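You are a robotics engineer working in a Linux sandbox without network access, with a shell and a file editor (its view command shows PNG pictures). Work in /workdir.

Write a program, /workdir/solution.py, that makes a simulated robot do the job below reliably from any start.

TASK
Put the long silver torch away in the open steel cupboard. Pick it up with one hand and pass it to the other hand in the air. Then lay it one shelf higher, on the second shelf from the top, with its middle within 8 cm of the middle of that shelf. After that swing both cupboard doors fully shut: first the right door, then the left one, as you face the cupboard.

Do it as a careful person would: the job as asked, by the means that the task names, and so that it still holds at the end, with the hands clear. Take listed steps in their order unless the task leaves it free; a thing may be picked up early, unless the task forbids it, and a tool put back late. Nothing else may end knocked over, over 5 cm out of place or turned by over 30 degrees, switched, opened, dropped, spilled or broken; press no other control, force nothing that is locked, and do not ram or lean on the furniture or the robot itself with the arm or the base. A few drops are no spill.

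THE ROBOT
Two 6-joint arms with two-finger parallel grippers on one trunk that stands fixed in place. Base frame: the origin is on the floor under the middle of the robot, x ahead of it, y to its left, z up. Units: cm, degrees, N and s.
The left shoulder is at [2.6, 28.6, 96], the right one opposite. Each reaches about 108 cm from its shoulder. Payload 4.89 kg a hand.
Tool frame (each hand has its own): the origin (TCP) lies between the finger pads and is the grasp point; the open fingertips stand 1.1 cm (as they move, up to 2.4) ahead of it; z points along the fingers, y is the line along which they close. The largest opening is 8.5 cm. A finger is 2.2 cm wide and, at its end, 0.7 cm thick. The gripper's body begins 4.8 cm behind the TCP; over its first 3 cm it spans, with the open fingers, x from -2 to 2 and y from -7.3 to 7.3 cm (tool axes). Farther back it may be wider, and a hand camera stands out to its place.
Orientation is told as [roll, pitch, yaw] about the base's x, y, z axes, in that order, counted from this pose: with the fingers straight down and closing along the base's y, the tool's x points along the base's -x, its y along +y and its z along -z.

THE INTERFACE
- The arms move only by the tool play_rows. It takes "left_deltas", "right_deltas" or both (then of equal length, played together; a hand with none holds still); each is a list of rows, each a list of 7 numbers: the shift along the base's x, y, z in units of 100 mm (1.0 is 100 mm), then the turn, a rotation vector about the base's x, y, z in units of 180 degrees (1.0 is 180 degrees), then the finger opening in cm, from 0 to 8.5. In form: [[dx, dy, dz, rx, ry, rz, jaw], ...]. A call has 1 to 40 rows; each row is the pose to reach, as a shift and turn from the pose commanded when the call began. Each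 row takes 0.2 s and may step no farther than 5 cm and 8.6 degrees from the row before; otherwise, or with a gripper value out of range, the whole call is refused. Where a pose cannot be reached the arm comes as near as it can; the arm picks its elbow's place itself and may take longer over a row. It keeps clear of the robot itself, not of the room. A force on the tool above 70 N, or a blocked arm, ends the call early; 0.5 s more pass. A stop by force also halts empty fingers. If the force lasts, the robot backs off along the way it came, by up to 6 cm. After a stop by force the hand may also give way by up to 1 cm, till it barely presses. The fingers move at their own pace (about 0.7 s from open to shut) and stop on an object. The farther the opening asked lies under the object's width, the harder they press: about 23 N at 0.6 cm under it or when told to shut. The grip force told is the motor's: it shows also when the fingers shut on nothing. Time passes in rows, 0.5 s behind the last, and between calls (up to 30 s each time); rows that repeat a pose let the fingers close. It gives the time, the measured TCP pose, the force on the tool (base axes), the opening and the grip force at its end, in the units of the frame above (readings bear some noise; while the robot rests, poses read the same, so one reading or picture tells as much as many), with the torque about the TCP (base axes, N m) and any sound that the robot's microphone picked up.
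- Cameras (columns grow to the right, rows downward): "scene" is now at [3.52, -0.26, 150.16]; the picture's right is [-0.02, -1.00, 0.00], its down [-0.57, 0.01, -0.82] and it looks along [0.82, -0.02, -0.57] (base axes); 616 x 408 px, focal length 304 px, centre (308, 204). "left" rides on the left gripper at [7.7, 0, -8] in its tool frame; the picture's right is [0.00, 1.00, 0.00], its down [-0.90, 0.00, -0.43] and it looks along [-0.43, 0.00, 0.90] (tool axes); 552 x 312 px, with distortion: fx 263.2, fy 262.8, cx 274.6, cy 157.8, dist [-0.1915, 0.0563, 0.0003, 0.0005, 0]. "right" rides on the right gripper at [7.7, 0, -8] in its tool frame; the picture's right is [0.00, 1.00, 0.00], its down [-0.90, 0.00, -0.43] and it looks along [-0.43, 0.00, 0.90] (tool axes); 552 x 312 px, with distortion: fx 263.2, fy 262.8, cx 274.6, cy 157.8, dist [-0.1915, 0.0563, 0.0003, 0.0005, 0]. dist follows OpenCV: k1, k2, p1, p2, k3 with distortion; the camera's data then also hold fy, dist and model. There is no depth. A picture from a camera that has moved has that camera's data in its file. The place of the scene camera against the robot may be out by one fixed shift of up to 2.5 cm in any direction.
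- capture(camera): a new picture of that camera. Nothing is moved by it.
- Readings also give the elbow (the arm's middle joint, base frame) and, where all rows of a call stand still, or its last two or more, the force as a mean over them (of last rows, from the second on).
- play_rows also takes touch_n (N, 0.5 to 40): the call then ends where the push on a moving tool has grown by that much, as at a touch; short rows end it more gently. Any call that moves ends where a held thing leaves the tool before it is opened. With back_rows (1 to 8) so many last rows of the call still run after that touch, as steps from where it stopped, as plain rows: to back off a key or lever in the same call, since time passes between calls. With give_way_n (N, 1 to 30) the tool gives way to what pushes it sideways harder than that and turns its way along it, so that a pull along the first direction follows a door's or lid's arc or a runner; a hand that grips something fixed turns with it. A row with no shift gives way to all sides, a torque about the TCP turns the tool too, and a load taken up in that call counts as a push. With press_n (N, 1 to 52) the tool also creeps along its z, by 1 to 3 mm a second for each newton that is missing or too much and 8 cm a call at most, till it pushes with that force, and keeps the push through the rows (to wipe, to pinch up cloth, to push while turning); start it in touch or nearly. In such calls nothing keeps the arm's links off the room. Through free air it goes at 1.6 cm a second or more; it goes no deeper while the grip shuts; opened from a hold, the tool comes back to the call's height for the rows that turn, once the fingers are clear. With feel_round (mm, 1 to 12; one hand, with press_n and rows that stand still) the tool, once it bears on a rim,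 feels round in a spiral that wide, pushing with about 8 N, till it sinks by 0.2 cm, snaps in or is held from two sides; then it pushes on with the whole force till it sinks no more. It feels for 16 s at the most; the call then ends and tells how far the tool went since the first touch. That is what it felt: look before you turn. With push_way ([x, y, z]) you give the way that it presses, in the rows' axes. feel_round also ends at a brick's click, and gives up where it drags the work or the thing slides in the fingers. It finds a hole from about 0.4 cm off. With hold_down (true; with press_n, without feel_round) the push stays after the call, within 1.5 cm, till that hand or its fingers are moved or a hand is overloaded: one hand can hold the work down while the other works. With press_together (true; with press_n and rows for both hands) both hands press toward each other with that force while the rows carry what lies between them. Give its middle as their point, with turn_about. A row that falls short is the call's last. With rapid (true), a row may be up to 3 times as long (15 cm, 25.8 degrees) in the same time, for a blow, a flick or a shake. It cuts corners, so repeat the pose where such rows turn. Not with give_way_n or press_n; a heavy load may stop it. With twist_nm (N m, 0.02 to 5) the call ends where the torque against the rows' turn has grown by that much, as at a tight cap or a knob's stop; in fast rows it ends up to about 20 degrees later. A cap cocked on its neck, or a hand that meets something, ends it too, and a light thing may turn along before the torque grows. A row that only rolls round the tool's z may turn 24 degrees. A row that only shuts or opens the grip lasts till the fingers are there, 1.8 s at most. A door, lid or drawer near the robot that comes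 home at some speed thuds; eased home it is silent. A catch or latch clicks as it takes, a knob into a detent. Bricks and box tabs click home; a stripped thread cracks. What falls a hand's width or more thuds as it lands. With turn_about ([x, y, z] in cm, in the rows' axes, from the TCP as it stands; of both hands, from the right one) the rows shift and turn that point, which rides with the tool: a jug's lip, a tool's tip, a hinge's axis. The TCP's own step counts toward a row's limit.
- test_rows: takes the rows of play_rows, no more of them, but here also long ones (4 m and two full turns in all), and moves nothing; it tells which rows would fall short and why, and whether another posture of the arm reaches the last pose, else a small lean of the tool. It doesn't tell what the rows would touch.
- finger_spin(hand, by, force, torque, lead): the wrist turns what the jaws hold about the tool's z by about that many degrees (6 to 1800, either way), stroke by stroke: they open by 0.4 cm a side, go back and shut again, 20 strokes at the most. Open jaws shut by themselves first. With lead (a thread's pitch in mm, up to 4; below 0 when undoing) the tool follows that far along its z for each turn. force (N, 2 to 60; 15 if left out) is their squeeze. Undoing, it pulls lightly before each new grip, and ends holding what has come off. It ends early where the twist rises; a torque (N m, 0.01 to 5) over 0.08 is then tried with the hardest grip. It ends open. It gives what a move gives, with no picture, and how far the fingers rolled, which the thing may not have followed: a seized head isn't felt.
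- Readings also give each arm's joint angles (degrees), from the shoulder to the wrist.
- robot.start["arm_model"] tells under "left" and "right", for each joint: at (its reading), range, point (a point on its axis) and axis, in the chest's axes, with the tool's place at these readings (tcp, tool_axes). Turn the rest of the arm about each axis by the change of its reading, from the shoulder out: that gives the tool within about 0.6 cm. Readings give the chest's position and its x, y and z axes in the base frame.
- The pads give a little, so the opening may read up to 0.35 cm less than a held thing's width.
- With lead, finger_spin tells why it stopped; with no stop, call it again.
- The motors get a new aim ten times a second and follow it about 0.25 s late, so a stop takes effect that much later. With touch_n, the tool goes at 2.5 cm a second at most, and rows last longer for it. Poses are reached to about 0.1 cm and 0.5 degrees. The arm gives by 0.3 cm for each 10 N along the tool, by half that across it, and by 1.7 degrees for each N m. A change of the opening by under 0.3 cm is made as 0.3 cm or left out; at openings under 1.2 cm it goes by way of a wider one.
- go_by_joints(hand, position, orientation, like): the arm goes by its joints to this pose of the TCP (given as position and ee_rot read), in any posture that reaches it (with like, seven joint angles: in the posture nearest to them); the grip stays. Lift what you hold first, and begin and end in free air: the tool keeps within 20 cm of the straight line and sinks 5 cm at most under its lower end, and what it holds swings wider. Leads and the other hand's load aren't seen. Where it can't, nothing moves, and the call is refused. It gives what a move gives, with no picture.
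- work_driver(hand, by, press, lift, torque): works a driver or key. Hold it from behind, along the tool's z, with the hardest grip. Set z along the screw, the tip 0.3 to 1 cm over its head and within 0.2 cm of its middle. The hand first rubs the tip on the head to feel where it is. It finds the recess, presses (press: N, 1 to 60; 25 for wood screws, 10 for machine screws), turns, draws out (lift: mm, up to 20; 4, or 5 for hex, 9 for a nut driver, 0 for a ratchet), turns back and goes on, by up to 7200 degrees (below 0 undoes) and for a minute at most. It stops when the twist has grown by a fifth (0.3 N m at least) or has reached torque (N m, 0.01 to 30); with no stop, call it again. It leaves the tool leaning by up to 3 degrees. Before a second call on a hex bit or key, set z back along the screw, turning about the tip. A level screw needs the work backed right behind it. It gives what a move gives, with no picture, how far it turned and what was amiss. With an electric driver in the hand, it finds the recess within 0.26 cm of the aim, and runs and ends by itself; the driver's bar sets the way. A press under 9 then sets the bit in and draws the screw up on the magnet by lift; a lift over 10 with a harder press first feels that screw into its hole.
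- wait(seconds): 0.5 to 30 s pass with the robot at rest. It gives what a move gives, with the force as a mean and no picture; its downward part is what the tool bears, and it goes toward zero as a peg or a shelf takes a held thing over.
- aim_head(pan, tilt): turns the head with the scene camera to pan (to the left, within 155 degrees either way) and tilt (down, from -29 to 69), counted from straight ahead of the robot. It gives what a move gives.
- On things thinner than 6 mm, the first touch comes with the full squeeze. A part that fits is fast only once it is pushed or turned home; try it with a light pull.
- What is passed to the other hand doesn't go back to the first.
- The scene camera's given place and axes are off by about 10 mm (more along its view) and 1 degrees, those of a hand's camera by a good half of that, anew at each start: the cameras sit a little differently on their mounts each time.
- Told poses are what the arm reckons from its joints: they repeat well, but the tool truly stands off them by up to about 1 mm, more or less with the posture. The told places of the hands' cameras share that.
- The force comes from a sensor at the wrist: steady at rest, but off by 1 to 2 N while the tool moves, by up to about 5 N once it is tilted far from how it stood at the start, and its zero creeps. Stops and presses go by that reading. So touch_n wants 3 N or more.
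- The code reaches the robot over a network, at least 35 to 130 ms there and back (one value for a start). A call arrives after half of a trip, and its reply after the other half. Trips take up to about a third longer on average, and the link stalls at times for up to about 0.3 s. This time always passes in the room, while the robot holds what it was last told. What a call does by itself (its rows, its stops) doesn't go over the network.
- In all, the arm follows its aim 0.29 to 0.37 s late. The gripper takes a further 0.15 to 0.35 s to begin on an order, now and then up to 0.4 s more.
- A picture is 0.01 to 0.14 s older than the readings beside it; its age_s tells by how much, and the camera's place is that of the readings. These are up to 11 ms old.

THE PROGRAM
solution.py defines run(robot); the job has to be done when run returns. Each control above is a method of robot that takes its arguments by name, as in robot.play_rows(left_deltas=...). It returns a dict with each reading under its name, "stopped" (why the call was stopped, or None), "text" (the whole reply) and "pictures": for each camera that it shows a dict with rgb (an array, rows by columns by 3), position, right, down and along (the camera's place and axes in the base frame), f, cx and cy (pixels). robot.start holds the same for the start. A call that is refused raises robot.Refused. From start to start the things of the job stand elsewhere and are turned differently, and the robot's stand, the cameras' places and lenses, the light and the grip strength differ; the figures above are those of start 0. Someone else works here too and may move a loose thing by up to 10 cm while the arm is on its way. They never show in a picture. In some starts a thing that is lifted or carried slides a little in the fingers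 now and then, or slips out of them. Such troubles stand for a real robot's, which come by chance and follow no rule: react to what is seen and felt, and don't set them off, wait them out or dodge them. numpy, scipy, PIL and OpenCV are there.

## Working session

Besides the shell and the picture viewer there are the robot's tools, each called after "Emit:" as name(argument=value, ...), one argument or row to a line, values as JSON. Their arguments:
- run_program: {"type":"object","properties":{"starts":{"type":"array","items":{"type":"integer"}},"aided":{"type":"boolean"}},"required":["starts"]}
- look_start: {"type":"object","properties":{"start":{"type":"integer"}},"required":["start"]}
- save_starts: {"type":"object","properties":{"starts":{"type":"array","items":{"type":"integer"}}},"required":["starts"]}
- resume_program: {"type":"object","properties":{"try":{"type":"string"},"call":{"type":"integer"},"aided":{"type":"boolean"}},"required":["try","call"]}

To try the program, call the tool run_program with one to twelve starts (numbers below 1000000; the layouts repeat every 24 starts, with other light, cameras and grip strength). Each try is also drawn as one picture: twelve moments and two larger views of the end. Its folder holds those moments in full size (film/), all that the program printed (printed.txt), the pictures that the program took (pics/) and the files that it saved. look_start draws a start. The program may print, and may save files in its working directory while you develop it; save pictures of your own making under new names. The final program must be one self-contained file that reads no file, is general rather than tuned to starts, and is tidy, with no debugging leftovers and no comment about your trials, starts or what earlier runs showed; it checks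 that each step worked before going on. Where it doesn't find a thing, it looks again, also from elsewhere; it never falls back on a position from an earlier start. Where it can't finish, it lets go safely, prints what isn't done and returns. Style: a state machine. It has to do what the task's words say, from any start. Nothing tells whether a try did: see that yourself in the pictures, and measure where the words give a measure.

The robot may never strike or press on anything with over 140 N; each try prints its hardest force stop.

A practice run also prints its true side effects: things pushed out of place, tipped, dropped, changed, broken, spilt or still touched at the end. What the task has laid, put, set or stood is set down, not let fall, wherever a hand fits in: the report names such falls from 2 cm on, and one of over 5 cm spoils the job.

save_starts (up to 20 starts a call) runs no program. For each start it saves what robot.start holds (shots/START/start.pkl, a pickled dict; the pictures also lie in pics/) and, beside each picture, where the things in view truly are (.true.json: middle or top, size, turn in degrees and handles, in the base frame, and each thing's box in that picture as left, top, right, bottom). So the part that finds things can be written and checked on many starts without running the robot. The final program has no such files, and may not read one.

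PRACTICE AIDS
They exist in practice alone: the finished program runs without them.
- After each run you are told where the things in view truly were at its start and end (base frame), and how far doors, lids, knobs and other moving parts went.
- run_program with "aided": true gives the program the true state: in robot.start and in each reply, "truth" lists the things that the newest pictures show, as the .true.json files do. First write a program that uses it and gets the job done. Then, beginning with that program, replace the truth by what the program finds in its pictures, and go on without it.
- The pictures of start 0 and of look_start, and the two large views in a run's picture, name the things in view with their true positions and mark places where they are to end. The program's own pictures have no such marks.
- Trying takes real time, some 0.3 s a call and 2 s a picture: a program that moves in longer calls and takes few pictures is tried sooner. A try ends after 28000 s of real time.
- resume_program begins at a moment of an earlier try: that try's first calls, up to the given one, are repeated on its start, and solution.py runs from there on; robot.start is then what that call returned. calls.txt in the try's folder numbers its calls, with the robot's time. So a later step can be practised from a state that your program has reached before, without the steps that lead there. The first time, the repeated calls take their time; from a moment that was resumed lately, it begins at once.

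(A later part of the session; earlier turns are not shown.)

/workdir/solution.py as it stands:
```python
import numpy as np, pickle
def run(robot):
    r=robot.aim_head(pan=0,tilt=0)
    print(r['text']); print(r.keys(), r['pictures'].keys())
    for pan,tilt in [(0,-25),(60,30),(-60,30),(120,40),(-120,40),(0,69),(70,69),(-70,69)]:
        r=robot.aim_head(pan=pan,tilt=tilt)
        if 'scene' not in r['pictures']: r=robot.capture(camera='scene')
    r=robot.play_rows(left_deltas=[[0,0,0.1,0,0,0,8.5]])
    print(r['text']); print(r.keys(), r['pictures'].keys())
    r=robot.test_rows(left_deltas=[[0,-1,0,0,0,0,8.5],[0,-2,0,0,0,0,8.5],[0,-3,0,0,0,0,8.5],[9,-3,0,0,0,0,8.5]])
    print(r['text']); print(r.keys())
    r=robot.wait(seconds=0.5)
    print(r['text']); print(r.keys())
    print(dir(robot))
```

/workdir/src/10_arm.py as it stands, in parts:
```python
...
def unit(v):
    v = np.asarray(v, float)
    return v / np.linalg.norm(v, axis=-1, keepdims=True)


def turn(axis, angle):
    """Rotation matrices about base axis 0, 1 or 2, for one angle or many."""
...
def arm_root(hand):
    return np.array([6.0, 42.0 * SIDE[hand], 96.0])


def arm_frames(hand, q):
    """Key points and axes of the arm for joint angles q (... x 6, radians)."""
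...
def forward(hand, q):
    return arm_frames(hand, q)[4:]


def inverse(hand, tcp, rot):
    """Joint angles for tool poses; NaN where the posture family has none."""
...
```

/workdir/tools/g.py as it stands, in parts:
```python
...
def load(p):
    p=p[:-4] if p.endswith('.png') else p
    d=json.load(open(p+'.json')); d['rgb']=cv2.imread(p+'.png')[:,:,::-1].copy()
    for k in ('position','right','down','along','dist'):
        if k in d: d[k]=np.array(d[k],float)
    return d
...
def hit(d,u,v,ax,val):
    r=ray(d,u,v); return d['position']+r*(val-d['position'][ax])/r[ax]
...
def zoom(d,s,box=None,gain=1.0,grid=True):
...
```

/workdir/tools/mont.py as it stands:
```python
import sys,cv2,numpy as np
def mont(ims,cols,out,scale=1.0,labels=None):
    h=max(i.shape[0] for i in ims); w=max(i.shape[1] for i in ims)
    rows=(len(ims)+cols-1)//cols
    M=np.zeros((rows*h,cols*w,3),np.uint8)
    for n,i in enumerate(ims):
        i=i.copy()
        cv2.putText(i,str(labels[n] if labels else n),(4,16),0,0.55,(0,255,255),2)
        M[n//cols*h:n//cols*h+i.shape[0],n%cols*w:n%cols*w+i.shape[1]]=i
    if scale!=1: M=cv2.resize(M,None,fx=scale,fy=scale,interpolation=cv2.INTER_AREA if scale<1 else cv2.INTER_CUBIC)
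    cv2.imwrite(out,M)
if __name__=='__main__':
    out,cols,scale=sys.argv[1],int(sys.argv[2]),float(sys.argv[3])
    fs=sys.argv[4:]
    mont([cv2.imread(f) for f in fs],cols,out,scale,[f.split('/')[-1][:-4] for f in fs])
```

```bash
cd /workdir; cat > src/20_body.py <<'E'

def fingertip_reach(jaw):
    """How far the fingertips stand ahead of the TCP at this opening."""
    return 2.42 - 5.75 + np.sqrt(5.75 ** 2 - (jaw / 2 - 0.57) ** 2)


def hand_balls(jaw):
    """Balls (x, y, z, radius; tool axes) that cover the hand; the 24 for the pads come first."""
    tip, face = fingertip_reach(jaw), jaw / 2
    knuckle = 5.5 + 0.7 * jaw / JAW_OPEN, -6.4 - 2.4 * jaw / JAW_OPEN
    pads = [(x, s * (face + 0.37), tip - back, 0.37)
            for s in (-1, 1) for x in (-0.85, 0.0, 0.85) for back in (0.25, 1.2, 2.2, 3.2)]
    rest = [(0, 0, -17.5, 4.4), (0, 0, -14.5, 4.3), (0, 0, -11.5, 4.2), (0, 0, -9.3, 3.6),
            (8.35, 0, -9.4, 2.5), (6.0, 0, -11.0, 1.7)]
    for s in (-1, 1):
        rest += [(0, s * 2.3, -8.6, 2.7), (0, s * knuckle[0], knuckle[1], 1.5),
                 (0, s * (knuckle[0] + face + 2.4) / 2, (knuckle[1] + tip - 5.1) / 2, 1.4),
                 (0, s * (face + 2.2), tip - 5.1, 1.3)]
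        for x in (-1, 1):
            rest += [(x * 1.0, s * (face + 0.9), tip - 4.6, 0.95), (x * 1.1, s * (face / 2 + 1.1), tip / 2 - 6.2, 1.0)]
    return np.array(pads + rest)


PAD_BALLS = 24
# (share of the upper arm, share of the forearm, inward, along the wrist link, along the tool, radius)
ARM_BALLS = np.array(
    [(u, 0, 13.8, 0, 0, 5.2) for u in np.linspace(0.12, 0.88, 7)]
    + [(1, 0, 15.2, 0, 0, 6.4), (1, 0, 8.5, 0, 0, 6.2), (1, 0, 2.2, 0, 0, 6.0), (1, 0.13, 0.7, 0, 0, 5.2)]
    + [(1, v, 0.7, 0, 0, 4.2) for v in np.linspace(0.25, 0.9, 7)]
    + [(1, 1, -1.2, 0, 0, 4.6), (1, 1, 3.5, 0, 0, 4.5), (1, 1, 8.5, 0, 0, 4.4), (1, 1, 13.4, -1.4, 0, 4.6),
       (1, 1, 13.4, 4.5, 0, 4.4), (1, 1, 13.4, 10.0, -1.4, 4.6), (1, 1, 13.4, 10.0, 3.0, 4.5)])
OWN_BALLS = 16  # so many of them, from the shoulder on, can be struck by the arm's own hand


def body_balls(hand, q, jaw, load=None):
    """Centres and radii of the balls that cover the arm, the hand and what it holds."""
    elbow, wrist, inward, link, tcp, rot = arm_frames(hand, q)
    root = arm_root(hand)
    spans = np.stack([elbow - root, wrist - elbow, inward, link, rot[..., 2]], -2)
    tool = hand_balls(jaw) if load is None else np.vstack([hand_balls(jaw), load])
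    centres = np.concatenate([root + ARM_BALLS[:, :5] @ spans,
                              tcp[..., None, :] + tool[:, :3] @ np.swapaxes(rot, -1, -2)], -2)
    return centres, np.concatenate([ARM_BALLS[:, 5], tool[:, 3]])


def ball_gap(centres, radii, others, other_radii):
    """Smallest gap between two sets of balls, for each leading index."""
    square = ((centres ** 2).sum(-1)[..., :, None] + (others ** 2).sum(-1)[..., None, :]
              - 2 * centres @ np.swapaxes(others, -1, -2))
    return (np.sqrt(np.maximum(square, 0)) - radii[:, None] - other_radii).min((-1, -2))


def prism(x, y, half_x, half_y, low, high, yaw=0.0, rounding=0.0):
    """An upright block; rounding widens it all round, so that it can be a cylinder too."""
    return [x, y, half_x, half_y, low, high, yaw, rounding]


def prism_gaps(centres, radii, prisms):
    """Gap of each ball to the nearest block."""
    x, y, half_x, half_y, low, high, yaw, rounding = np.asarray(prisms, np.float32).T
    centres = centres.astype(np.float32)
    dx, dy, z = centres[..., 0, None] - x, centres[..., 1, None] - y, centres[..., 2, None]
    u = np.abs(dx * np.cos(yaw) + dy * np.sin(yaw)) - half_x
    v = np.abs(dy * np.cos(yaw) - dx * np.sin(yaw)) - half_y
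    flat = np.hypot(np.maximum(u, 0), np.maximum(v, 0)) + np.minimum(np.maximum(u, v), 0) - rounding
    tall = np.maximum(low - z, z - high)
    gap = np.hypot(np.maximum(flat, 0), np.maximum(tall, 0)) + np.minimum(np.maximum(flat, tall), 0)
    return gap.min(-1) - radii


TRUNK = [prism(1, 0, 15, 62, 72, 81), prism(0, 0, 12, 12, 0, 75), prism(-8, 0, 0, 0, 80, 150, rounding=4),
         prism(-2, 0, 0, 0, 141, 162, rounding=11)]


class Space:
    """What one arm has to keep clear of: blocks, the trunk, itself and balls such as the other arm."""

    def __init__(self, hand, prisms, jaw, load=None, balls=None):
        self.hand, self.prisms, self.jaw, self.load, self.balls = hand, prisms, jaw, load, balls

    def gap(self, q, skip_pads=False):
        """The smallest gap in cm for each row of joint angles; very negative where q is NaN."""
        q = np.asarray(q, float)
        flat = q.reshape(-1, 6)
        out = np.full(len(flat), -99.0)
        known = np.flatnonzero(~np.isnan(flat[:, 0]))
        for part in np.array_split(known, len(known) // 400 + 1):
            if len(part):
                out[part] = self._gap(flat[part], skip_pads)
        return out.reshape(q.shape[:-1])

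    def _gap(self, q, skip_pads):
        centres, radii = body_balls(self.hand, q, self.jaw, self.load)
        first = len(ARM_BALLS)
        near = prism_gaps(centres, radii, self.prisms)
        if skip_pads:
            near[:, first:first + PAD_BALLS] = 99.0
        mount = prism(6, 42 * SIDE[self.hand], 0, 0, 80, 103, rounding=7)
        trunk = prism_gaps(centres[:, 7:], radii[7:], TRUNK + [mount])
        own = ball_gap(centres[:, first:], radii[first:], centres[:, :OWN_BALLS], radii[:OWN_BALLS])
        out = np.minimum(np.minimum(near.min(1), trunk.min(1)), own)
        if self.balls is not None:
            out = np.minimum(out, ball_gap(centres, radii, self.balls[:, :3], self.balls[:, 3]))
        lean, reach = q[:, 1], q[:, 1] + q[:, 2]
        ahead = UPPER_ARM * np.sin(lean) + FOREARM * np.sin(reach) + WRIST_LINK * np.cos(reach - q[:, 3])
        return np.minimum(out, ahead - 15.0)  # the wrist stays off the shoulder's axis


# ---------------------------------------------------------------- paths in joint space

JOINT_SWEEP = np.array([90.0, 90.0, 60.0, 30.0, 28.0, 11.0])  # cm that a radian of each joint may move things


def span(a, b):
    return np.linalg.norm((b - a) * JOINT_SWEEP, axis=-1)


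def between(a, b, step=2.0):
    return np.linspace(a, b, int(span(a, b) / step) + 2)


def find_path(space, start, goal, rng, room=3.0, tries=900):
    """Waypoints from start to goal with room to spare, which may shrink toward both ends; None if none is found."""
    ends = np.array([start, goal])
    end_gaps = space.gap(ends) - 0.15

    def free(q):
        need = np.minimum(room, (end_gaps + 0.08 * np.maximum(span(q[:, None], ends) - 3.0, 0)).min(1))
        return space.gap(q) >= need

    def advance(a, b):
        points = between(a, b)[1:]
        for i in range(0, len(points), 16):
            good = free(points[i:i + 16])
            if not good.all():
                last = i + int(np.argmin(good)) - 1
                return (points[last] if last >= 0 else None), False
        return b, True

    def grow(tree, target, limit):
        nodes, parents = tree
        i = int(np.argmin(span(np.array(nodes), target)))
        share = min(1.0, limit / max(span(nodes[i], target), 1e-9))
        new, whole = advance(nodes[i], nodes[i] + share * (target - nodes[i]))
        if new is not None:
            nodes.append(new)
            parents.append(i)
        return new, whole and share == 1.0

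    def branch(tree):
        i, out = len(tree[0]) - 1, []
        while i >= 0:
            out.append(tree[0][i])
            i = tree[1][i]
        return out

    if advance(start, goal)[1]:
        return [start, goal]
    trees = [([start], [-1]), ([goal], [-1])]
    for n in range(tries):
        mine, theirs = trees[n % 2], trees[1 - n % 2]
        if rng.random() < 0.5:
            target = rng.uniform(JOINT_LOW, JOINT_HIGH)
        else:
            target = mine[0][rng.integers(len(mine[0]))] + rng.normal(0, 0.35, 6)
        new, _ = grow(mine, np.clip(target, JOINT_LOW, JOINT_HIGH), 45.0)
        if new is not None and grow(theirs, new, 1e9)[1]:
            break
    else:
        return None
    path = branch(trees[0])[::-1] + branch(trees[1])[1:]
    for _ in range(70):
        if len(path) < 3:
            break
        i, j = np.sort(rng.choice(len(path) - 1, 2, replace=False))
        a = path[i] + rng.random() * (path[i + 1] - path[i]) * rng.integers(2)
        b = path[j + 1] + rng.random() * (path[j] - path[j + 1]) * rng.integers(2)
        if advance(a, b)[1]:
            path = path[:i + 1] + [p for p in (a, b) if min(span(p, path[i]), span(p, path[j + 1])) > 1e-6] + path[j + 1:]
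    return path
E
cat > src/30_cupboard.py <<'E'

# ---------------------------------------------------------------- the cupboard

TORCH_SHELF, GOAL_SHELF, TOP_SHELF = 75.8, 110.6, 145.4
SHELF_LEVELS = (41.0, TORCH_SHELF, GOAL_SHELF, TOP_SHELF)
SHELF_LIP, SHELF_FRONT, SHELF_BACK, SHELF_HALF = 3.0, -21.0, 21.0, 42.0
HINGE_X, HINGE_Y, DOOR_WIDTH, DOOR_THICK, DOOR_TOP = -23.7, 42.4, 42.3, 1.8, 180.0
WALL_Y = -94.0


class Cupboard:
    """Its own frame lies under the middle of the shelves, x toward the back, y to the left."""

    def __init__(self, x, y, yaw, doors):
        self.x, self.y, self.yaw, self.doors = x, y, yaw, dict(doors)

    def to_base(self, points):
        return np.asarray(points, float) @ turn(2, self.yaw).T + [self.x, self.y, 0.0]

    def from_base(self, points):
        return (np.asarray(points, float) - [self.x, self.y, 0.0]) @ turn(2, self.yaw)

    def block(self, x0, x1, y0, y1, low, high):
        x, y, _ = self.to_base([(x0 + x1) / 2, (y0 + y1) / 2, 0.0])
        return prism(x, y, (x1 - x0) / 2, (y1 - y0) / 2, low, high, self.yaw)

    def door_axes(self, side, angle):
        """The hinge, the way from it to the free edge, and the way out of the door's front."""
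        m, rot = SIDE[side], turn(2, self.yaw)
        return (self.to_base([HINGE_X, m * HINGE_Y, 0.0]), rot @ [-np.sin(angle), -m * np.cos(angle), 0.0],
                rot @ [-np.cos(angle), m * np.sin(angle), 0.0])

    def door_prisms(self, side, angle=None):
        hinge, along, out = self.door_axes(side, self.doors[side] if angle is None else angle)
        yaw = np.arctan2(along[1], along[0])
        leaf = hinge + along * DOOR_WIDTH / 2 - out * DOOR_THICK / 2
        handle = hinge + along * 37.8 + out * 2.5
        return [prism(*leaf[:2], DOOR_WIDTH / 2, DOOR_THICK / 2, 0, DOOR_TOP, yaw),
                prism(*handle[:2], 1.2, 2.7, 95, 115, yaw)]

    def prisms(self, without=None):
        out = [self.block(SHELF_FRONT - 0.7, SHELF_BACK, -SHELF_HALF, SHELF_HALF, z - SHELF_LIP, z) for z in SHELF_LEVELS]
        out += [self.block(HINGE_X + 1, SHELF_BACK, -SHELF_HALF - 3, -SHELF_HALF + 0.7, 0, DOOR_TOP),
                self.block(HINGE_X + 1, SHELF_BACK, SHELF_HALF - 0.7, SHELF_HALF + 3, 0, DOOR_TOP),
                self.block(SHELF_BACK - 1, SHELF_BACK + 9, -200, 200, 0, 300),
                self.block(HINGE_X + 1, SHELF_BACK, -SHELF_HALF, SHELF_HALF, DOOR_TOP - 5, DOOR_TOP + 2),
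                self.block(-300, SHELF_BACK, WALL_Y - 20, WALL_Y, 0, 300),
                self.block(HINGE_X - 8, SHELF_BACK, SHELF_HALF + 12, 200, 0, 200)]
        for side in HANDS:
            if side != without:
                out += self.door_prisms(side)
        return out
E
cat > src/40_motion.py <<'E'

# ---------------------------------------------------------------- moving the robot

class Halt(Exception):
    """The job cannot go on."""


class Arms:
    """Plays paths on the robot and keeps its latest readings."""

    def __init__(self, robot):
        self.robot = robot
        self.readings = dict(robot.start)
        self.jaw = {hand: min(JAW_OPEN, robot.start[hand + "_gripper_width"]) for hand in HANDS}

    def note(self, reply):
        self.readings.update(reply)
        return reply

    def pose(self, hand):
        rot = Rotation.from_euler("xyz", self.readings[hand + "_ee_rot"], degrees=True).as_matrix()
        return np.array(self.readings[hand + "_position"], float), rot @ FINGERS_DOWN

    def joints(self, hand):
        return np.radians(np.delete(self.readings[hand + "_joint angles"], 2))

    def width(self, hand):
        return self.readings[hand + "_gripper_width"]

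    def force(self, hand):
        return np.array(self.readings[hand + "_contact_force"], float)

    def play(self, hand, tcps, rots, jaw=None, **options):
        """Plays poses as rows; gives why it stopped early, or None."""
        if jaw is not None:
            self.jaw[hand] = jaw
        for first in range(0, len(tcps), 40):
            tcp, rot = self.pose(hand)
            shift = (tcps[first:first + 40] - tcp) / 10.0
            spin = Rotation.from_matrix(rots[first:first + 40] @ rot.T).as_rotvec() / np.pi
            rows = np.column_stack([shift, spin, np.full(len(shift), self.jaw[hand])])
            reply = self.note(self.robot.play_rows(**{hand + "_deltas": rows.round(5).tolist()}, **options))
            if reply["stopped"]:
                return reply["stopped"]
        return None

    def follow(self, hand, path, jaw=None, pace=1.0):
        """Goes through joint waypoints, slowing down at each of them."""
        dense = np.vstack([between(a, b, 0.25)[1:] for a, b in zip(path[:-1], path[1:])])
        dense = np.vstack([path[0], dense])
        tcps, rots = forward(hand, dense)
        steps = np.diff(dense, axis=0)
        spins = Rotation.from_matrix(rots[1:] @ np.swapaxes(rots[:-1], 1, 2)).magnitude()
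        cost = np.maximum.reduce([np.linalg.norm(np.diff(tcps, axis=0), axis=1) / 3.8, spins / np.radians(7.0),
                                  np.abs(steps).max(1) / np.radians(7.0)]) / pace
        done = np.concatenate([[0], np.cumsum(cost)])
        corners = [0.0, done[-1]] + [done[np.argmin(span(dense, corner))] for corner in path[1:-1]]
        nearness = np.abs(done[1:, None] - np.array(corners)).min(1)
        clock = np.concatenate([[0], np.cumsum(cost / np.clip(0.35 + 0.45 * nearness, 0, 1))])
        for first, last in self._stretches(clock, rots):
            ticks = np.linspace(clock[first], clock[last], int(np.ceil(clock[last] - clock[first] + 1e-6)) + 1)[1:]
            rows = np.column_stack([np.interp(ticks, clock, dense[:, j]) for j in range(6)])
            stopped = self.play(hand, *forward(hand, rows), jaw)
            if stopped:
                return stopped
        return None

    @staticmethod
    def _stretches(clock, rots):
        """Cuts a path into calls of under 40 rows that turn the tool by well under half a turn."""
        first = 0
        while first < len(clock) - 1:
            turned = Rotation.from_matrix(rots[first:] @ rots[first].T).magnitude()
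            over = np.flatnonzero((clock[first:] - clock[first] > 38.0) | (turned > 2.8))
            last = first + over[0] if len(over) else len(clock) - 1
            yield first, last
            first = last

    def line(self, hand, tcp, rot=None, step=1.5, jaw=None, **options):
        """Goes straight to a pose."""
        here, now = self.pose(hand)
        spin = Rotation.from_matrix((now if rot is None else rot) @ now.T).as_rotvec()
        count = int(max(np.linalg.norm(tcp - here) / step, np.linalg.norm(spin) / np.radians(4.0))) + 1
        share = np.linspace(0, 1, count + 1)[1:, None]
        return self.play(hand, here + share * (tcp - here), Rotation.from_rotvec(share * spin).as_matrix() @ now,
                         jaw, **options)

    def grip(self, hand, jaw):
        """Sets the opening and waits for the fingers."""
        tcp, rot = self.pose(hand)
        return self.play(hand, np.tile(tcp, (4, 1)), np.tile(rot, (4, 1, 1)), jaw)
E
cat > build.sh <<'E'
#!/bin/bash
# usage: build.sh [extra files appended]
cd /workdir; cat src/*.py "$@" > solution.py; cat src/*.py > tools/lib.py
E
chmod +x build.sh; mkdir -p dev; cat > dev/explore1.py <<'E'

def lens_pose(eye, at, up):
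    along = unit(at - eye); right = unit(np.cross(along, up)); down = np.cross(along, right)
    rot = np.array([right, down, along]).T @ LENS_AXES
    rot = Rotation.from_matrix(rot).as_matrix()
    return eye - rot @ LENS_PLACE, rot

def run(robot):
    import time
    arms = Arms(robot); rng = np.random.default_rng(0)
    tr = {t['name']: t for t in robot.start['truth']}
    top = tr['second supply cupboard shelf']['top']
    cup = Cupboard(top[0], top[1], 0, {h: np.radians(100) for h in HANDS})
    c = np.array(tr['torch']['centre'])
    prisms = cup.prisms() + [cup.block(-14, 20, 14, 42, 75, 90), cup.block(-14, 20, -42, -10, 75, 85), cup.block(-20, 20, 14, 42, 110, 119)]
    def go(hand, tcp, rot):
        oc, orad = body_balls(OTHER[hand], arms.joints(OTHER[hand]), 8.5)
        sp = Space(hand, prisms, 8.5, balls=np.column_stack([oc, orad + 2]))
        q = inverse(hand, tcp, rot); print(hand, np.degrees(q).round(), sp.gap(q))
        if sp.gap(q) < 1: return False
        t = time.time(); path = find_path(sp, arms.joints(hand), q, rng); print('plan', time.time() - t, path and len(path))
        if path is None: return False
        print(arms.follow(hand, path), (arms.pose(hand)[0] - tcp).round(2), np.degrees(arms.joints(hand) - q).round(1), arms.readings['clock'])
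        return True
    for hand, off in [('right', [-35, -5, 30]), ('right', [-14, 0, 14]), ('right', [-4, 0, 17]), ('right', [-17, 0, 13])]:
        if go(hand, *lens_pose(c + off, c, UP)):
            robot.capture(camera=hand)
    robot.capture(camera='left'); robot.capture(camera='scene')
    for j in (5.5, 3.0, 0.0):
        arms.grip('right', j); print(arms.width('right'), arms.readings['clock']); robot.capture(camera='right')
E
./build.sh dev/explore1.py
```

```text
(no output)
```

Emit:
run_program(
  starts=[1],
  aided=true,
)

```text
start 1: the program ran to its end; ended at 19 s after 13 calls; force stops 0; side effects: none; picture: runs/005_start1/film.png
truly, at the start (base frame, cm): torch middle [87.1, 3.5, 78.1], turned 91.0 degrees; second supply cupboard shelf top [98.5, 0.0, 110.6], turned -90.0 degrees; right supply cupboard door middle [53.8, -45.2, 92.0], turned to 100.0 degrees (shut 0.0, open 105.0); left supply cupboard door middle [53.8, 45.2, 92.0], turned to 100.0 degrees (shut 0.0, open 105.0)
truly, at the end (base frame, cm): torch middle [87.1, 3.5, 78.1], turned 91.0 degrees; second supply cupboard shelf top [98.5, 0.0, 110.6], turned -90.0 degrees; right supply cupboard door middle [53.8, -45.2, 92.0], turned to 100.0 degrees (shut 0.0, open 105.0); left supply cupboard door middle [53.8, 45.2, 92.0], turned to 100.0 degrees (shut 0.0, open 105.0); lacing cord spool middle [88.0, -11.6, 79.7], turned 0.0 degrees; cable lug middle [95.2, 22.5, 76.8], turned 12.0 degrees; cable lug middle [95.2, 26.0, 76.8], turned 7.0 degrees; lid middle [83.1, 8.9, 56.4], turned -101.0 degrees; parts bin middle [97.0, 26.0, 82.1], turned -90.0 degrees; lid middle [83.1, -3.1, 56.4], turned -105.0 degrees; cable lug middle [101.6, 22.5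, 76.8], turned -3.0 degrees; lacing cord spool middle [88.0, -24.1, 79.7], turned 0.0 degrees; cable lug middle [95.2, 29.5, 76.8], turned 2.0 degrees; lid middle [83.1, 17.5, 56.4], turned -78.0 degrees; cable lug middle [101.6, 26.0, 76.8], turned -8.0 degrees; lid middle [83.2, -15.5, 56.4], turned -101.0 degrees
truly, parts that move: right supply cupboard door turns from 0 (shut) to 105 (open) degrees: 100 at the start, 100 to 100 on the way, 100 at the end; left supply cupboard door turns from 0 (shut) to 105 (open) degrees: 100 at the start, 100 to 100 on the way, 100 at the end
right [nan nan nan nan nan nan] -99.0
right [  31.   67.   78.  212.  119. -169.] 4.91173828125
plan 0.4886605739593506 6
None [ 0.01  0.05 -0.  ] [ 0.1  0.1 -0.2 -0.   0.3  0. ] 9.7
right [  27.   55.   70.  161.  106. -159.] 5.074341487884522
plan 0.003645181655883789 2
None [-0.09 -0.01  0.06] [ 0.  -0.1  0.1 -0.1  0.2 -0.1] 12.3
right [nan nan nan nan nan nan] -99.0
5.52 14.6
3.04 16.8
0.0 19.0
```

```bash
cd /workdir; ls runs/005_start1/pics/*.png | wc -l; python3 tools/mont.py /tmp/a.png 2 1.5 $(ls runs/005_start1/pics/*.png | tail -n +4 | grep right)  $(ls runs/005_start1/pics/*.png | tail -n +4 | grep scene)
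```

```text
10
```

View /tmp/a.png

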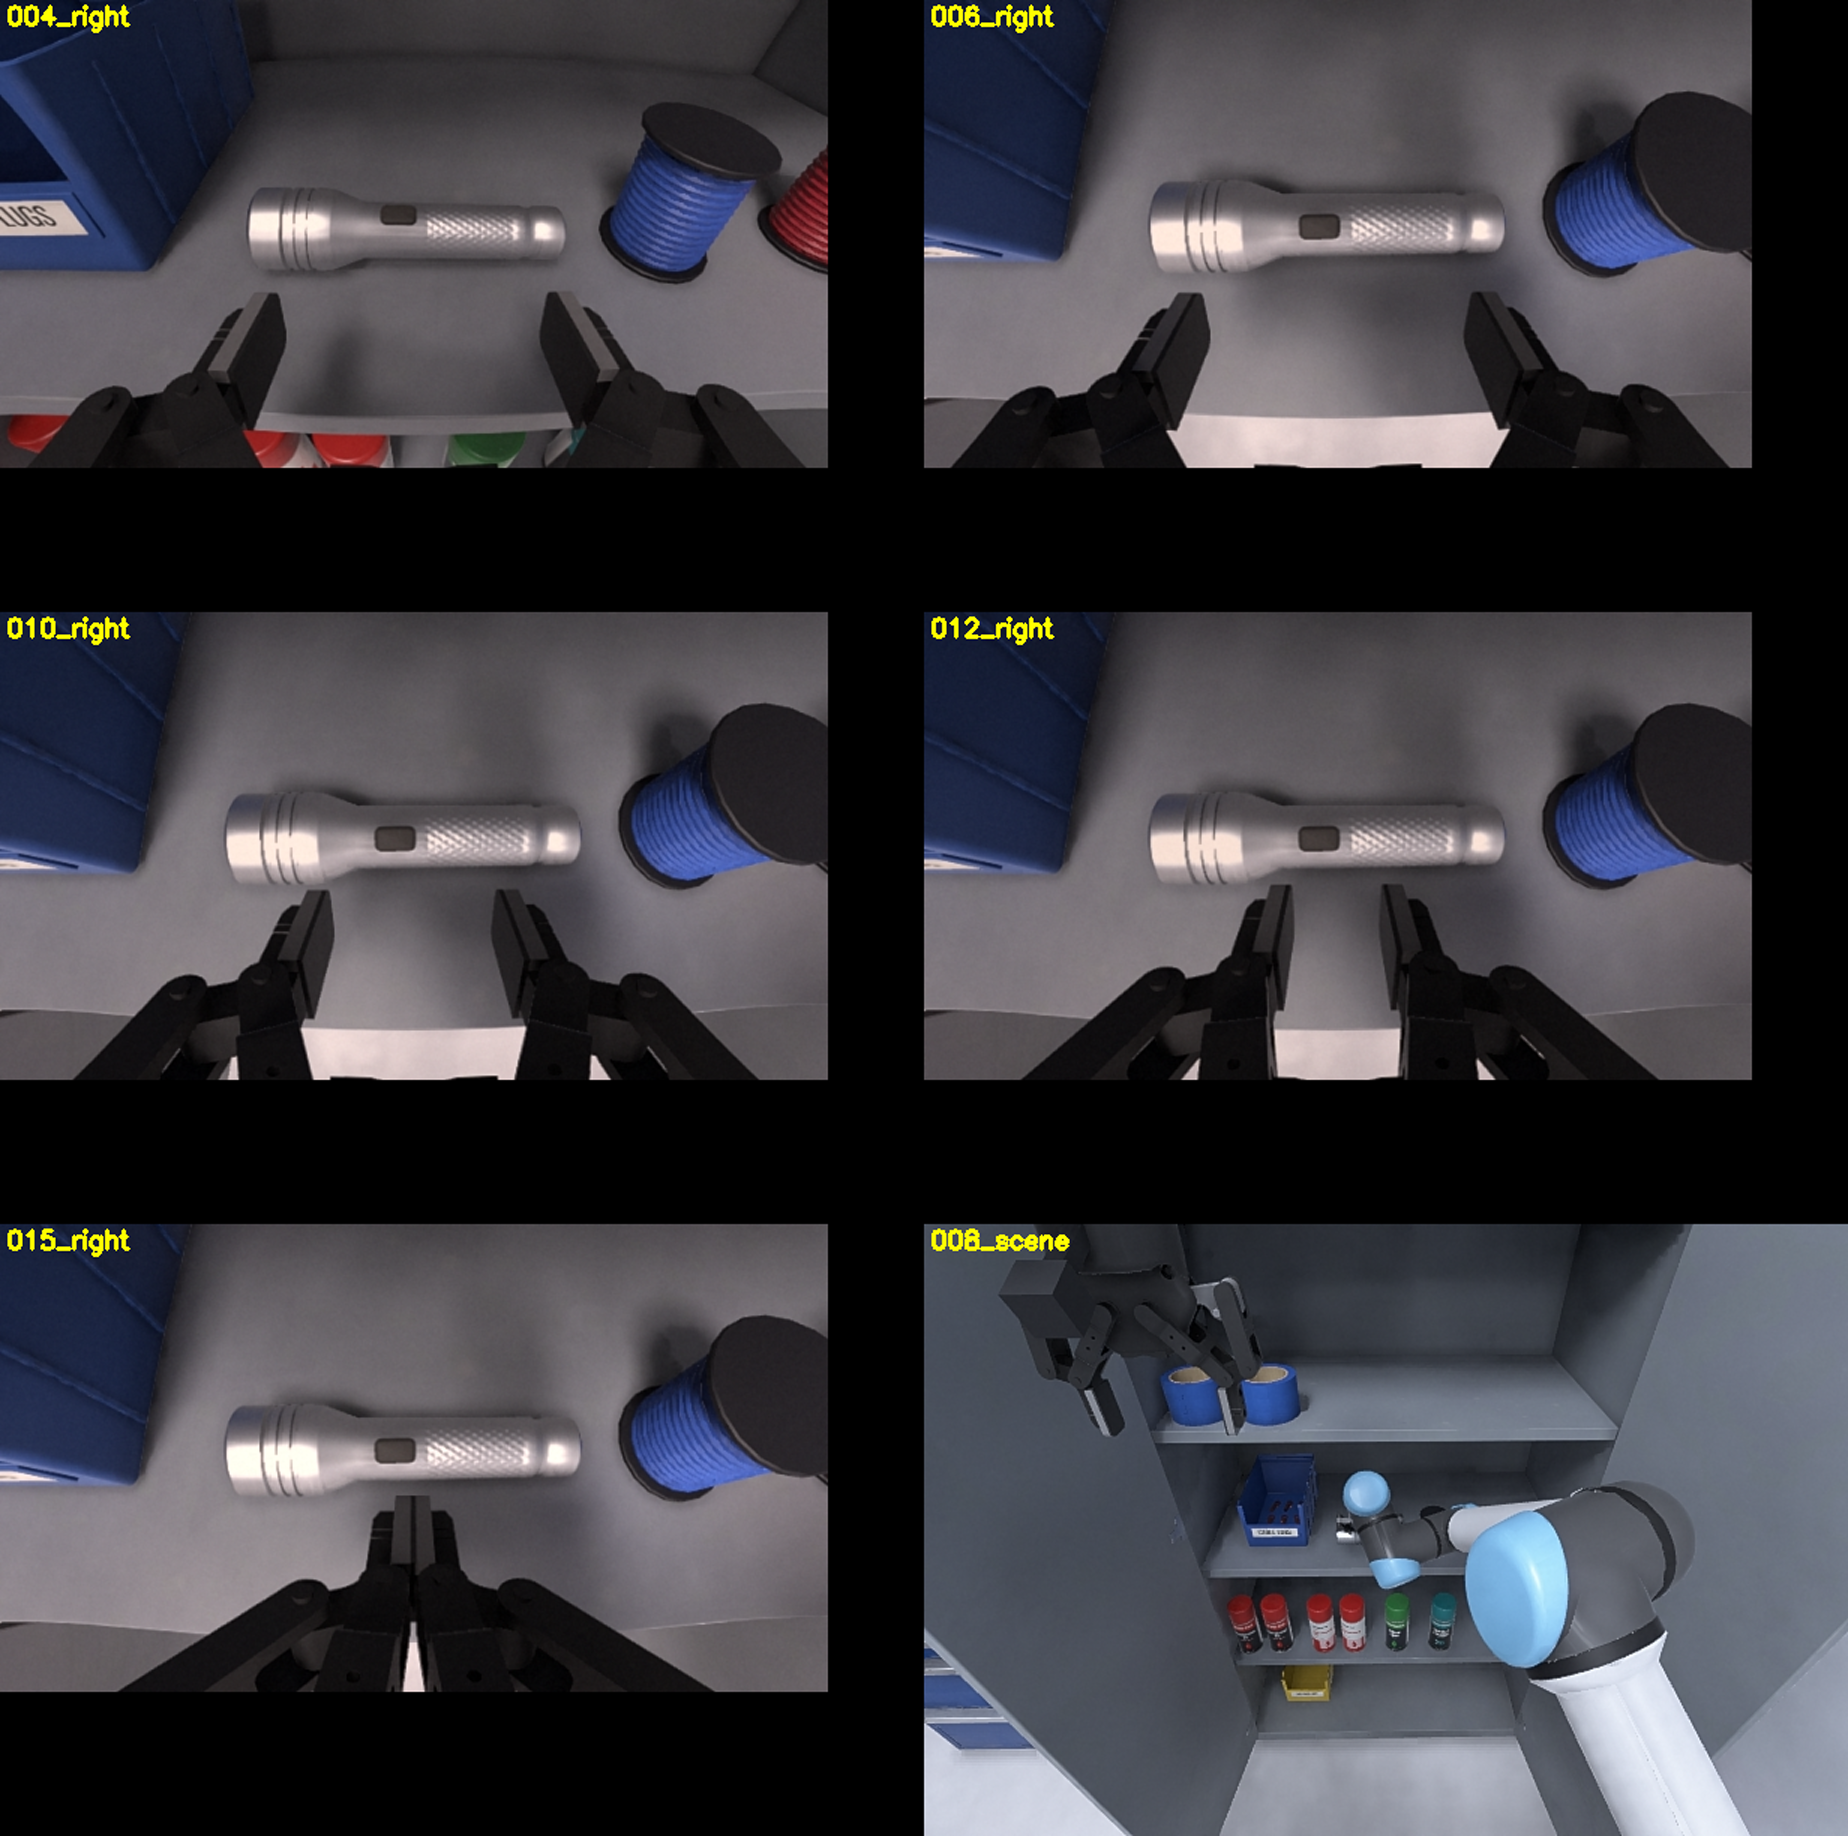

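```bash
cd /workdir/tools; ls ../runs/005_start1/pics/ | grep true | head -3; python3 -c "
from g import *
d=load('../runs/005_start1/pics/006_right')
print({k:v for k,v in d.items() if k!='rgb'})
im=zoom(d,4.5,(130,100,410,200),gain=1.2)
for u,v in [(151,152),(387,153),(160,121),(160,181),(215,121),(215,181),(240,129),(240,173),(300,129),(300,171),(370,130),(370,170),(250,150),(277,150)]:
    print(u,v,hit(d,u,v,2,77.9))
d2=load('../runs/005_start1/pics/006_right')
im2=zoom(d2,2.25,(0,180,552,312),gain=2.2)
w=max(im.shape[1],im2.shape[1])
cv2.imwrite('/tmp/a.png',np.vstack([np.pad(i,((0,0),(0,w-i.shape[1]),(0,0))) for i in (im,im2)]))
"; cd ..; cat > solution.py <<'E'
def run(robot):
    for pan,tilt in [(0,45),(0,20)]:
        robot.aim_head(pan=pan,tilt=tilt)
        r=robot.capture(camera='scene')
    print([t['name'] for t in r['truth']])
    import numpy as np
    exec(open('/workdir/tools/lib.py').read(),globals()) if False else None
E
cat >> dev/explore1.py <<'E'
    for t in robot.capture(camera='right')['truth']:
        if t['name'] in ('parts bin','lacing cord spool','torch'): print(t)
E
./build.sh dev/explore1.py
```

```text
{'position': array([83.05,  3.46, 95.13]), 'right': array([-0., -1.,  0.]), 'down': array([-0.97,  0.  , -0.23]), 'along': array([ 0.23, -0.  , -0.97]), 'f': 263.2, 'cx': 274.6, 'cy': 157.8, 'fy': 262.8, 'dist': array([-0.19,  0.06,  0.  ,  0.  ,  0.  ]), 'model': 'radial', 'age_s': 0.131}
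151 152 [87.53 12.19 77.9 ]
387 153 [87.42 -4.41 77.9 ]
160 121 [89.85 11.77 77.9 ]
160 181 [85.47 11.3  77.9 ]
215 121 [89.77  7.65 77.9 ]
215 181 [85.51  7.43 77.9 ]
240 129 [89.15  5.85 77.9 ]
240 173 [86.05  5.76 77.9 ]
300 129 [89.14  1.69 77.9 ]
300 171 [86.18  1.76 77.9 ]
370 130 [89.11 -3.32 77.9 ]
370 170 [86.22 -3.06 77.9 ]
250 150 [87.64  5.12 77.9 ]
277 150 [87.63  3.29 77.9 ]
```

View /tmp/a.png

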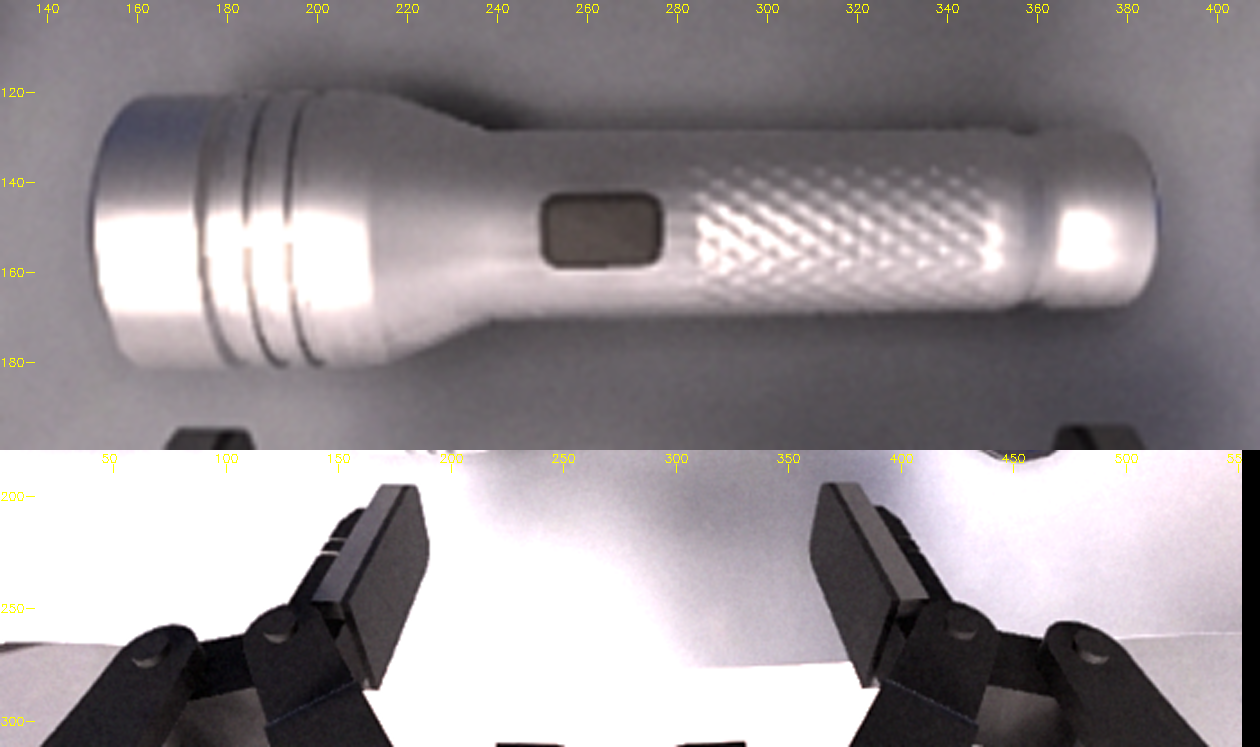

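Emit:
run_program(
  starts=[25],
  aided=true,
)

```text
start 25: the program ran to its end; ended at 20 s after 14 calls; force stops 0; side effects: none; picture: runs/006_start25/film.png
truly, at the start (base frame, cm): torch middle [87.1, 3.5, 78.1], turned 91.0 degrees; second supply cupboard shelf top [98.5, 0.0, 110.6], turned -90.0 degrees; right supply cupboard door middle [53.8, -45.2, 92.0], turned to 100.0 degrees (shut 0.0, open 105.0); left supply cupboard door middle [53.8, 45.2, 92.0], turned to 100.0 degrees (shut 0.0, open 105.0)
truly, at the end (base frame, cm): torch middle [87.1, 3.5, 78.1], turned 91.0 degrees; second supply cupboard shelf top [98.5, 0.0, 110.6], turned -90.0 degrees; right supply cupboard door middle [53.8, -45.2, 92.0], turned to 100.0 degrees (shut 0.0, open 105.0); left supply cupboard door middle [53.8, 45.2, 92.0], turned to 100.0 degrees (shut 0.0, open 105.0); lacing cord spool middle [88.0, -11.6, 79.7], turned 0.0 degrees; cable lug middle [95.2, 22.5, 76.8], turned 12.0 degrees; cable lug middle [95.2, 26.0, 76.8], turned 7.0 degrees; parts bin middle [97.0, 26.0, 82.1], turned -90.0 degrees; lid middle [83.1, 8.9, 56.4], turned -101.0 degrees; lid middle [83.1, -3.1, 56.4], turned -105.0 degrees; cable lug middle [101.6, 22.5, 76.8], turned -3.0 degrees; lacing cord spool middle [88.0, -24.1, 79.7], turned 0.0 degrees; cable lug middle [95.2, 29.5, 76.8], turned 2.0 degrees; cable lug middle [101.6, 26.0, 76.8], turned -8.0 degrees; lid middle [83.1, 17.5, 56.4], turned -78.0 degrees; cable lug middle [101.6, 29.4, 76.8], turned -13.0 degrees
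truly, parts that move: right supply cupboard door turns from 0 (shut) to 105 (open) degrees: 100 at the start, 100 to 100 on the way, 100 at the end; left supply cupboard door turns from 0 (shut) to 105 (open) degrees: 100 at the start, 100 to 100 on the way, 100 at the end
right [nan nan nan nan nan nan] -99.0
right [  31.   67.   78.  212.  119. -169.] 4.91173828125
plan 0.3432276248931885 6
None [ 0.01 -0.02 -0.05] [-0.1 -0.1  0.1  0.2 -0.4 -0.1] 10.3
right [  27.   55.   70.  161.  106. -159.] 5.074341487884522
plan 0.0022706985473632812 2
None [-0.03  0.07 -0.02] [ 0.1  0.1 -0.1  0.1  0.2  0.3] 13.1
right [nan nan nan nan nan nan] -99.0
5.52 15.5
3.04 17.8
0.0 20.0
{'name': 'torch', 'centre': [87.1, 3.5, 78.1], 'size': [16.7, 4.4, 4.4], 'yaw': 91.0, 'tilt': 0, 'foot_top_z': [75.8, 80.3], 'handles': [[87.2, 1.2, 77.6]]}
{'name': 'lacing cord spool', 'centre': [88.0, -11.6, 79.7], 'size': [7.0, 7.0, 7.8], 'yaw': 0.0, 'tilt': 0, 'foot_top_z': [75.8, 83.6]}
{'name': 'parts bin', 'centre': [97.0, 26.0, 82.1], 'size': [15.0, 23.5, 12.5], 'yaw': -90.0, 'tilt': 0, 'foot_top_z': [75.8, 88.3], 'handles': [[85.6, 26.0, 82.3]]}
{'name': 'lacing cord spool', 'centre': [88.0, -24.1, 79.7], 'size': [7.0, 7.0, 7.8], 'yaw': 0.0, 'tilt': 0, 'foot_top_z': [75.8, 83.6]}
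```

```bash
cd /workdir
cat > src/50_view.py <<'E'

# ---------------------------------------------------------------- pictures

class View:
    """A picture with its camera; `mount` is the shared correction of that camera (shift, turn; its own axes)."""

    def __init__(self, name, picture, mount, balls, tool=None):
        self.name, self.mount, self.balls, self.tool = name, mount, balls, tool
        self.rgb = np.asarray(picture["rgb"], np.float32)
        self.told_eye = np.array(picture["position"], float)
        self.told_axes = Rotation.from_matrix([picture[k] for k in ("right", "down", "along")]).as_matrix()
        self.focal = np.array([picture["f"], picture.get("fy", picture["f"])], float)
        self.centre = np.array([picture["cx"], picture["cy"]], float) - 0.5
        self.dist = np.array(picture.get("dist", np.zeros(5)), float)
        self.size = np.array(self.rgb.shape[1::-1])
        self.light = np.log(self.rgb.mean(2) + 12.0)
        self._slopes = {}

    def camera(self, mount=None):
        mount = self.mount if mount is None else mount
        return (self.told_eye + mount[:3] @ self.told_axes,
                Rotation.from_rotvec(mount[3:]).as_matrix() @ self.told_axes)

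    @property
    def eye(self):
        return self.camera()[0]

    def project(self, points, mount=None):
        """Pixels of base-frame points; far outside the picture for those that it cannot show."""
        eye, axes = self.camera(mount)
        local = (points - eye) @ axes.T
        depth = np.maximum(local[..., 2], 1e-3)
        x, y = local[..., 0] / depth, local[..., 1] / depth
        square = x * x + y * y
        k1, k2, p1, p2, _ = self.dist
        scale = 1 + square * (k1 + k2 * square)
        u = x * scale + 2 * p1 * x * y + p2 * (square + 2 * x * x)
        v = y * scale + 2 * p2 * x * y + p1 * (square + 2 * y * y)
        pixels = np.stack([u, v], -1) * self.focal + self.centre
        return np.where((square < 5.0)[..., None], pixels, -999.0)

    def inside(self, pixels, border=2.0):
        return np.all((pixels >= border) & (pixels <= self.size - 1 - border), -1)

    def sample(self, image, pixels):
        """Bilinear values at the pixels, zero outside the picture."""
        flat = pixels.reshape(-1, 2).astype(np.float32)
        padded = np.zeros((-(-len(flat) // 512) * 512, 2), np.float32)
        padded[:len(flat)] = flat
        values = cv2.remap(image, padded.reshape(-1, 512, 2), None, cv2.INTER_LINEAR)
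        return values.reshape(-1, *image.shape[2:])[:len(flat)].reshape(pixels.shape[:-1] + image.shape[2:])

    def slopes(self, blur):
        """The brightness gradient, scaled so that a step gives its height."""
        if blur not in self._slopes:
            self._slopes[blur] = 2.5 * blur * np.dstack(
                [ndimage.gaussian_filter(self.light, blur, order=order) for order in ((0, 1), (1, 0))])
        return self._slopes[blur]

    def rays(self):
        """Directions of every second pixel."""
        grid = np.dstack(np.meshgrid(np.arange(0.5, self.size[0], 2), np.arange(0.5, self.size[1], 2)))
        bent = (grid - self.centre) / self.focal
        flat = bent
        for _ in range(12):
            square = (flat ** 2).sum(-1, keepdims=True)
            flat = bent / (1 + square * (self.dist[0] + self.dist[1] * square))
        return (unit(np.dstack([flat, np.ones(grid.shape[:2])])) @ self.camera()[1]).astype(np.float32)

    def depths(self, prisms, balls=None):
        """Distance to the nearest block or part of the robot, for each pixel."""
        eye, rays = self.eye, self.rays()
        out = np.full(rays.shape[:2], 999.0, np.float32)
        for x, y, half_x, half_y, low, high, yaw, rounding in prisms:
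            rot = turn(2, yaw).astype(np.float32)
            origin, ways = (eye - [x, y, (low + high) / 2]) @ rot, rays @ rot + 1e-9
            half = np.array([half_x + rounding, half_y + rounding, (high - low) / 2])
            a, b = (-half - origin) / ways, (half - origin) / ways
            enter, leave = np.minimum(a, b).max(-1), np.maximum(a, b).min(-1)
            out = np.where((enter < leave) & (enter > 0), np.minimum(out, enter), out)
        for ball in self.balls if balls is None else balls:
            way = (ball[:3] - eye).astype(np.float32)
            far = np.linalg.norm(way)
            if far > ball[3] + 0.5:
                out = np.where(rays @ way > np.sqrt(far ** 2 - ball[3] ** 2), np.minimum(out, far - ball[3]), out)
        return cv2.resize(out.astype(np.float32), tuple(map(int, self.size)), interpolation=cv2.INTER_NEAREST)

    def shows(self, points, depths, slack=2.0):
        """Which points are in the picture and not hidden."""
        pixels = self.project(points)
        return self.inside(pixels) & (self.sample(depths, pixels.round()) > np.linalg.norm(points - self.eye, axis=-1) - slack)

    def tints(self):
        """How blue and how red each pixel is against the grey of the cupboard, 0 to 1."""
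        logs = np.log(cv2.GaussianBlur(self.rgb, (0, 0), 0.7) + 12.0)
        logs -= logs.mean(2, keepdims=True)
        logs -= np.median(logs.reshape(-1, 3), axis=0)
        warm = logs[..., 0] - logs[..., 2]
        return np.clip((-warm - 0.2) / 0.2, 0, 1), np.clip((logs[..., 0] - logs[..., 1] - 0.2) / 0.2, 0, 1)


class Eyes:
    """Takes views and keeps the corrections of the cameras."""

    def __init__(self, arms):
        self.arms = arms
        self.mounts = {name: np.zeros(6) for name in ("scene",) + HANDS}

    def view(self, name, picture):
        balls = []
        for hand in HANDS:
            centres, radii = body_balls(hand, self.arms.joints(hand), self.arms.width(hand))
            balls.append(np.column_stack([centres, radii + (0.25 if hand == name else 1.0)]))
        tool = self.arms.pose(name) + (self.arms.width(name),) if name in HANDS else None
        return View(name, picture, self.mounts[name], np.vstack(balls), tool)

    def take(self, name):
        return self.view(name, self.arms.note(self.arms.robot.capture(camera=name))["pictures"][name])
E
./build.sh; cat > tools/d.py <<'E'
import sys,json,pickle,time
sys.path.insert(0,'/workdir/tools')
from lib import *
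from mont import mont
np.set_printoptions(precision=2,suppress=True,linewidth=170)
class Fake:
    def __init__(s,st): s.start=st
def shot(s):
    st=pickle.load(open(f'/workdir/shots/{s}/start.pkl','rb'))
    arms=Arms(Fake(st)); eyes=Eyes(arms)
    views=[eyes.view(n,st['pictures'][n]) for n in ('scene','left','right')]
    tr={t['name']:t for t in json.load(open(f'/workdir/shots/{s}/pics/000_scene.true.json'))['things']}
    top=tr['second supply cupboard shelf']['top']
    return arms,eyes,views,Cupboard(top[0],top[1],0,{h:np.radians(100) for h in HANDS}),tr['torch']
def big(v,s=2,gain=None):
    im=v.rgb[:,:,::-1]; gain=gain or 110/np.median(im)
    return cv2.resize(np.clip(im*gain,0,255).astype(np.uint8),None,fx=s,fy=s,interpolation=cv2.INTER_CUBIC)
def dots(im,px,s=2,c=(0,255,0),r=1):
    for p in np.reshape(px,(-1,2)):
        if np.isfinite(p).all() and p[0]>-50 and np.abs(p).max()<5000: cv2.circle(im,tuple(int(round(x)) for x in ((p+.5)*s-.5)*8),int(r*8),c,-1,cv2.LINE_AA,3)
    return im
E
cd tools; python3 -c "
from d import *
ims=[]
def seg(a,b,n=30): return np.linspace(a,b,n)
for s,k in [(16,0),(21,2),(15,1)]:
    arms,eyes,views,cup,t=shot(s)
    P=[]
    for z in (6.2,)+SHELF_LEVELS:
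        for dz in (0,-3): P.append(cup.to_base(seg([-20.3,-42,z+dz],[-20.3,42,z+dz])))
        for y in(-42,42): P.append(cup.to_base(seg([-20.3,y,z],[20.3,y,z],10)))
        P.append(cup.to_base(seg([20.3,-42,z],[20.3,42,z])))
    for h in HANDS:
        hi,al,out=cup.door_axes(h,cup.doors[h]); a=hi-out*1.8; b=a+al*42.3
        P+=[seg(a+4*UP,b+4*UP),seg(a+4*UP,a+180*UP,60),seg(b+4*UP,b+180*UP,60)]
    P=np.vstack(P); v=views[k]
    dep=v.depths([cup.block(-20.3,20.3,-42,42,z-3,z) for z in SHELF_LEVELS])
    ims.append(dots(big(v),v.project(P[v.shows(P,dep)])))
mont(ims[:2],1,'/tmp/a.png')
"
```

```text
(no output)
```

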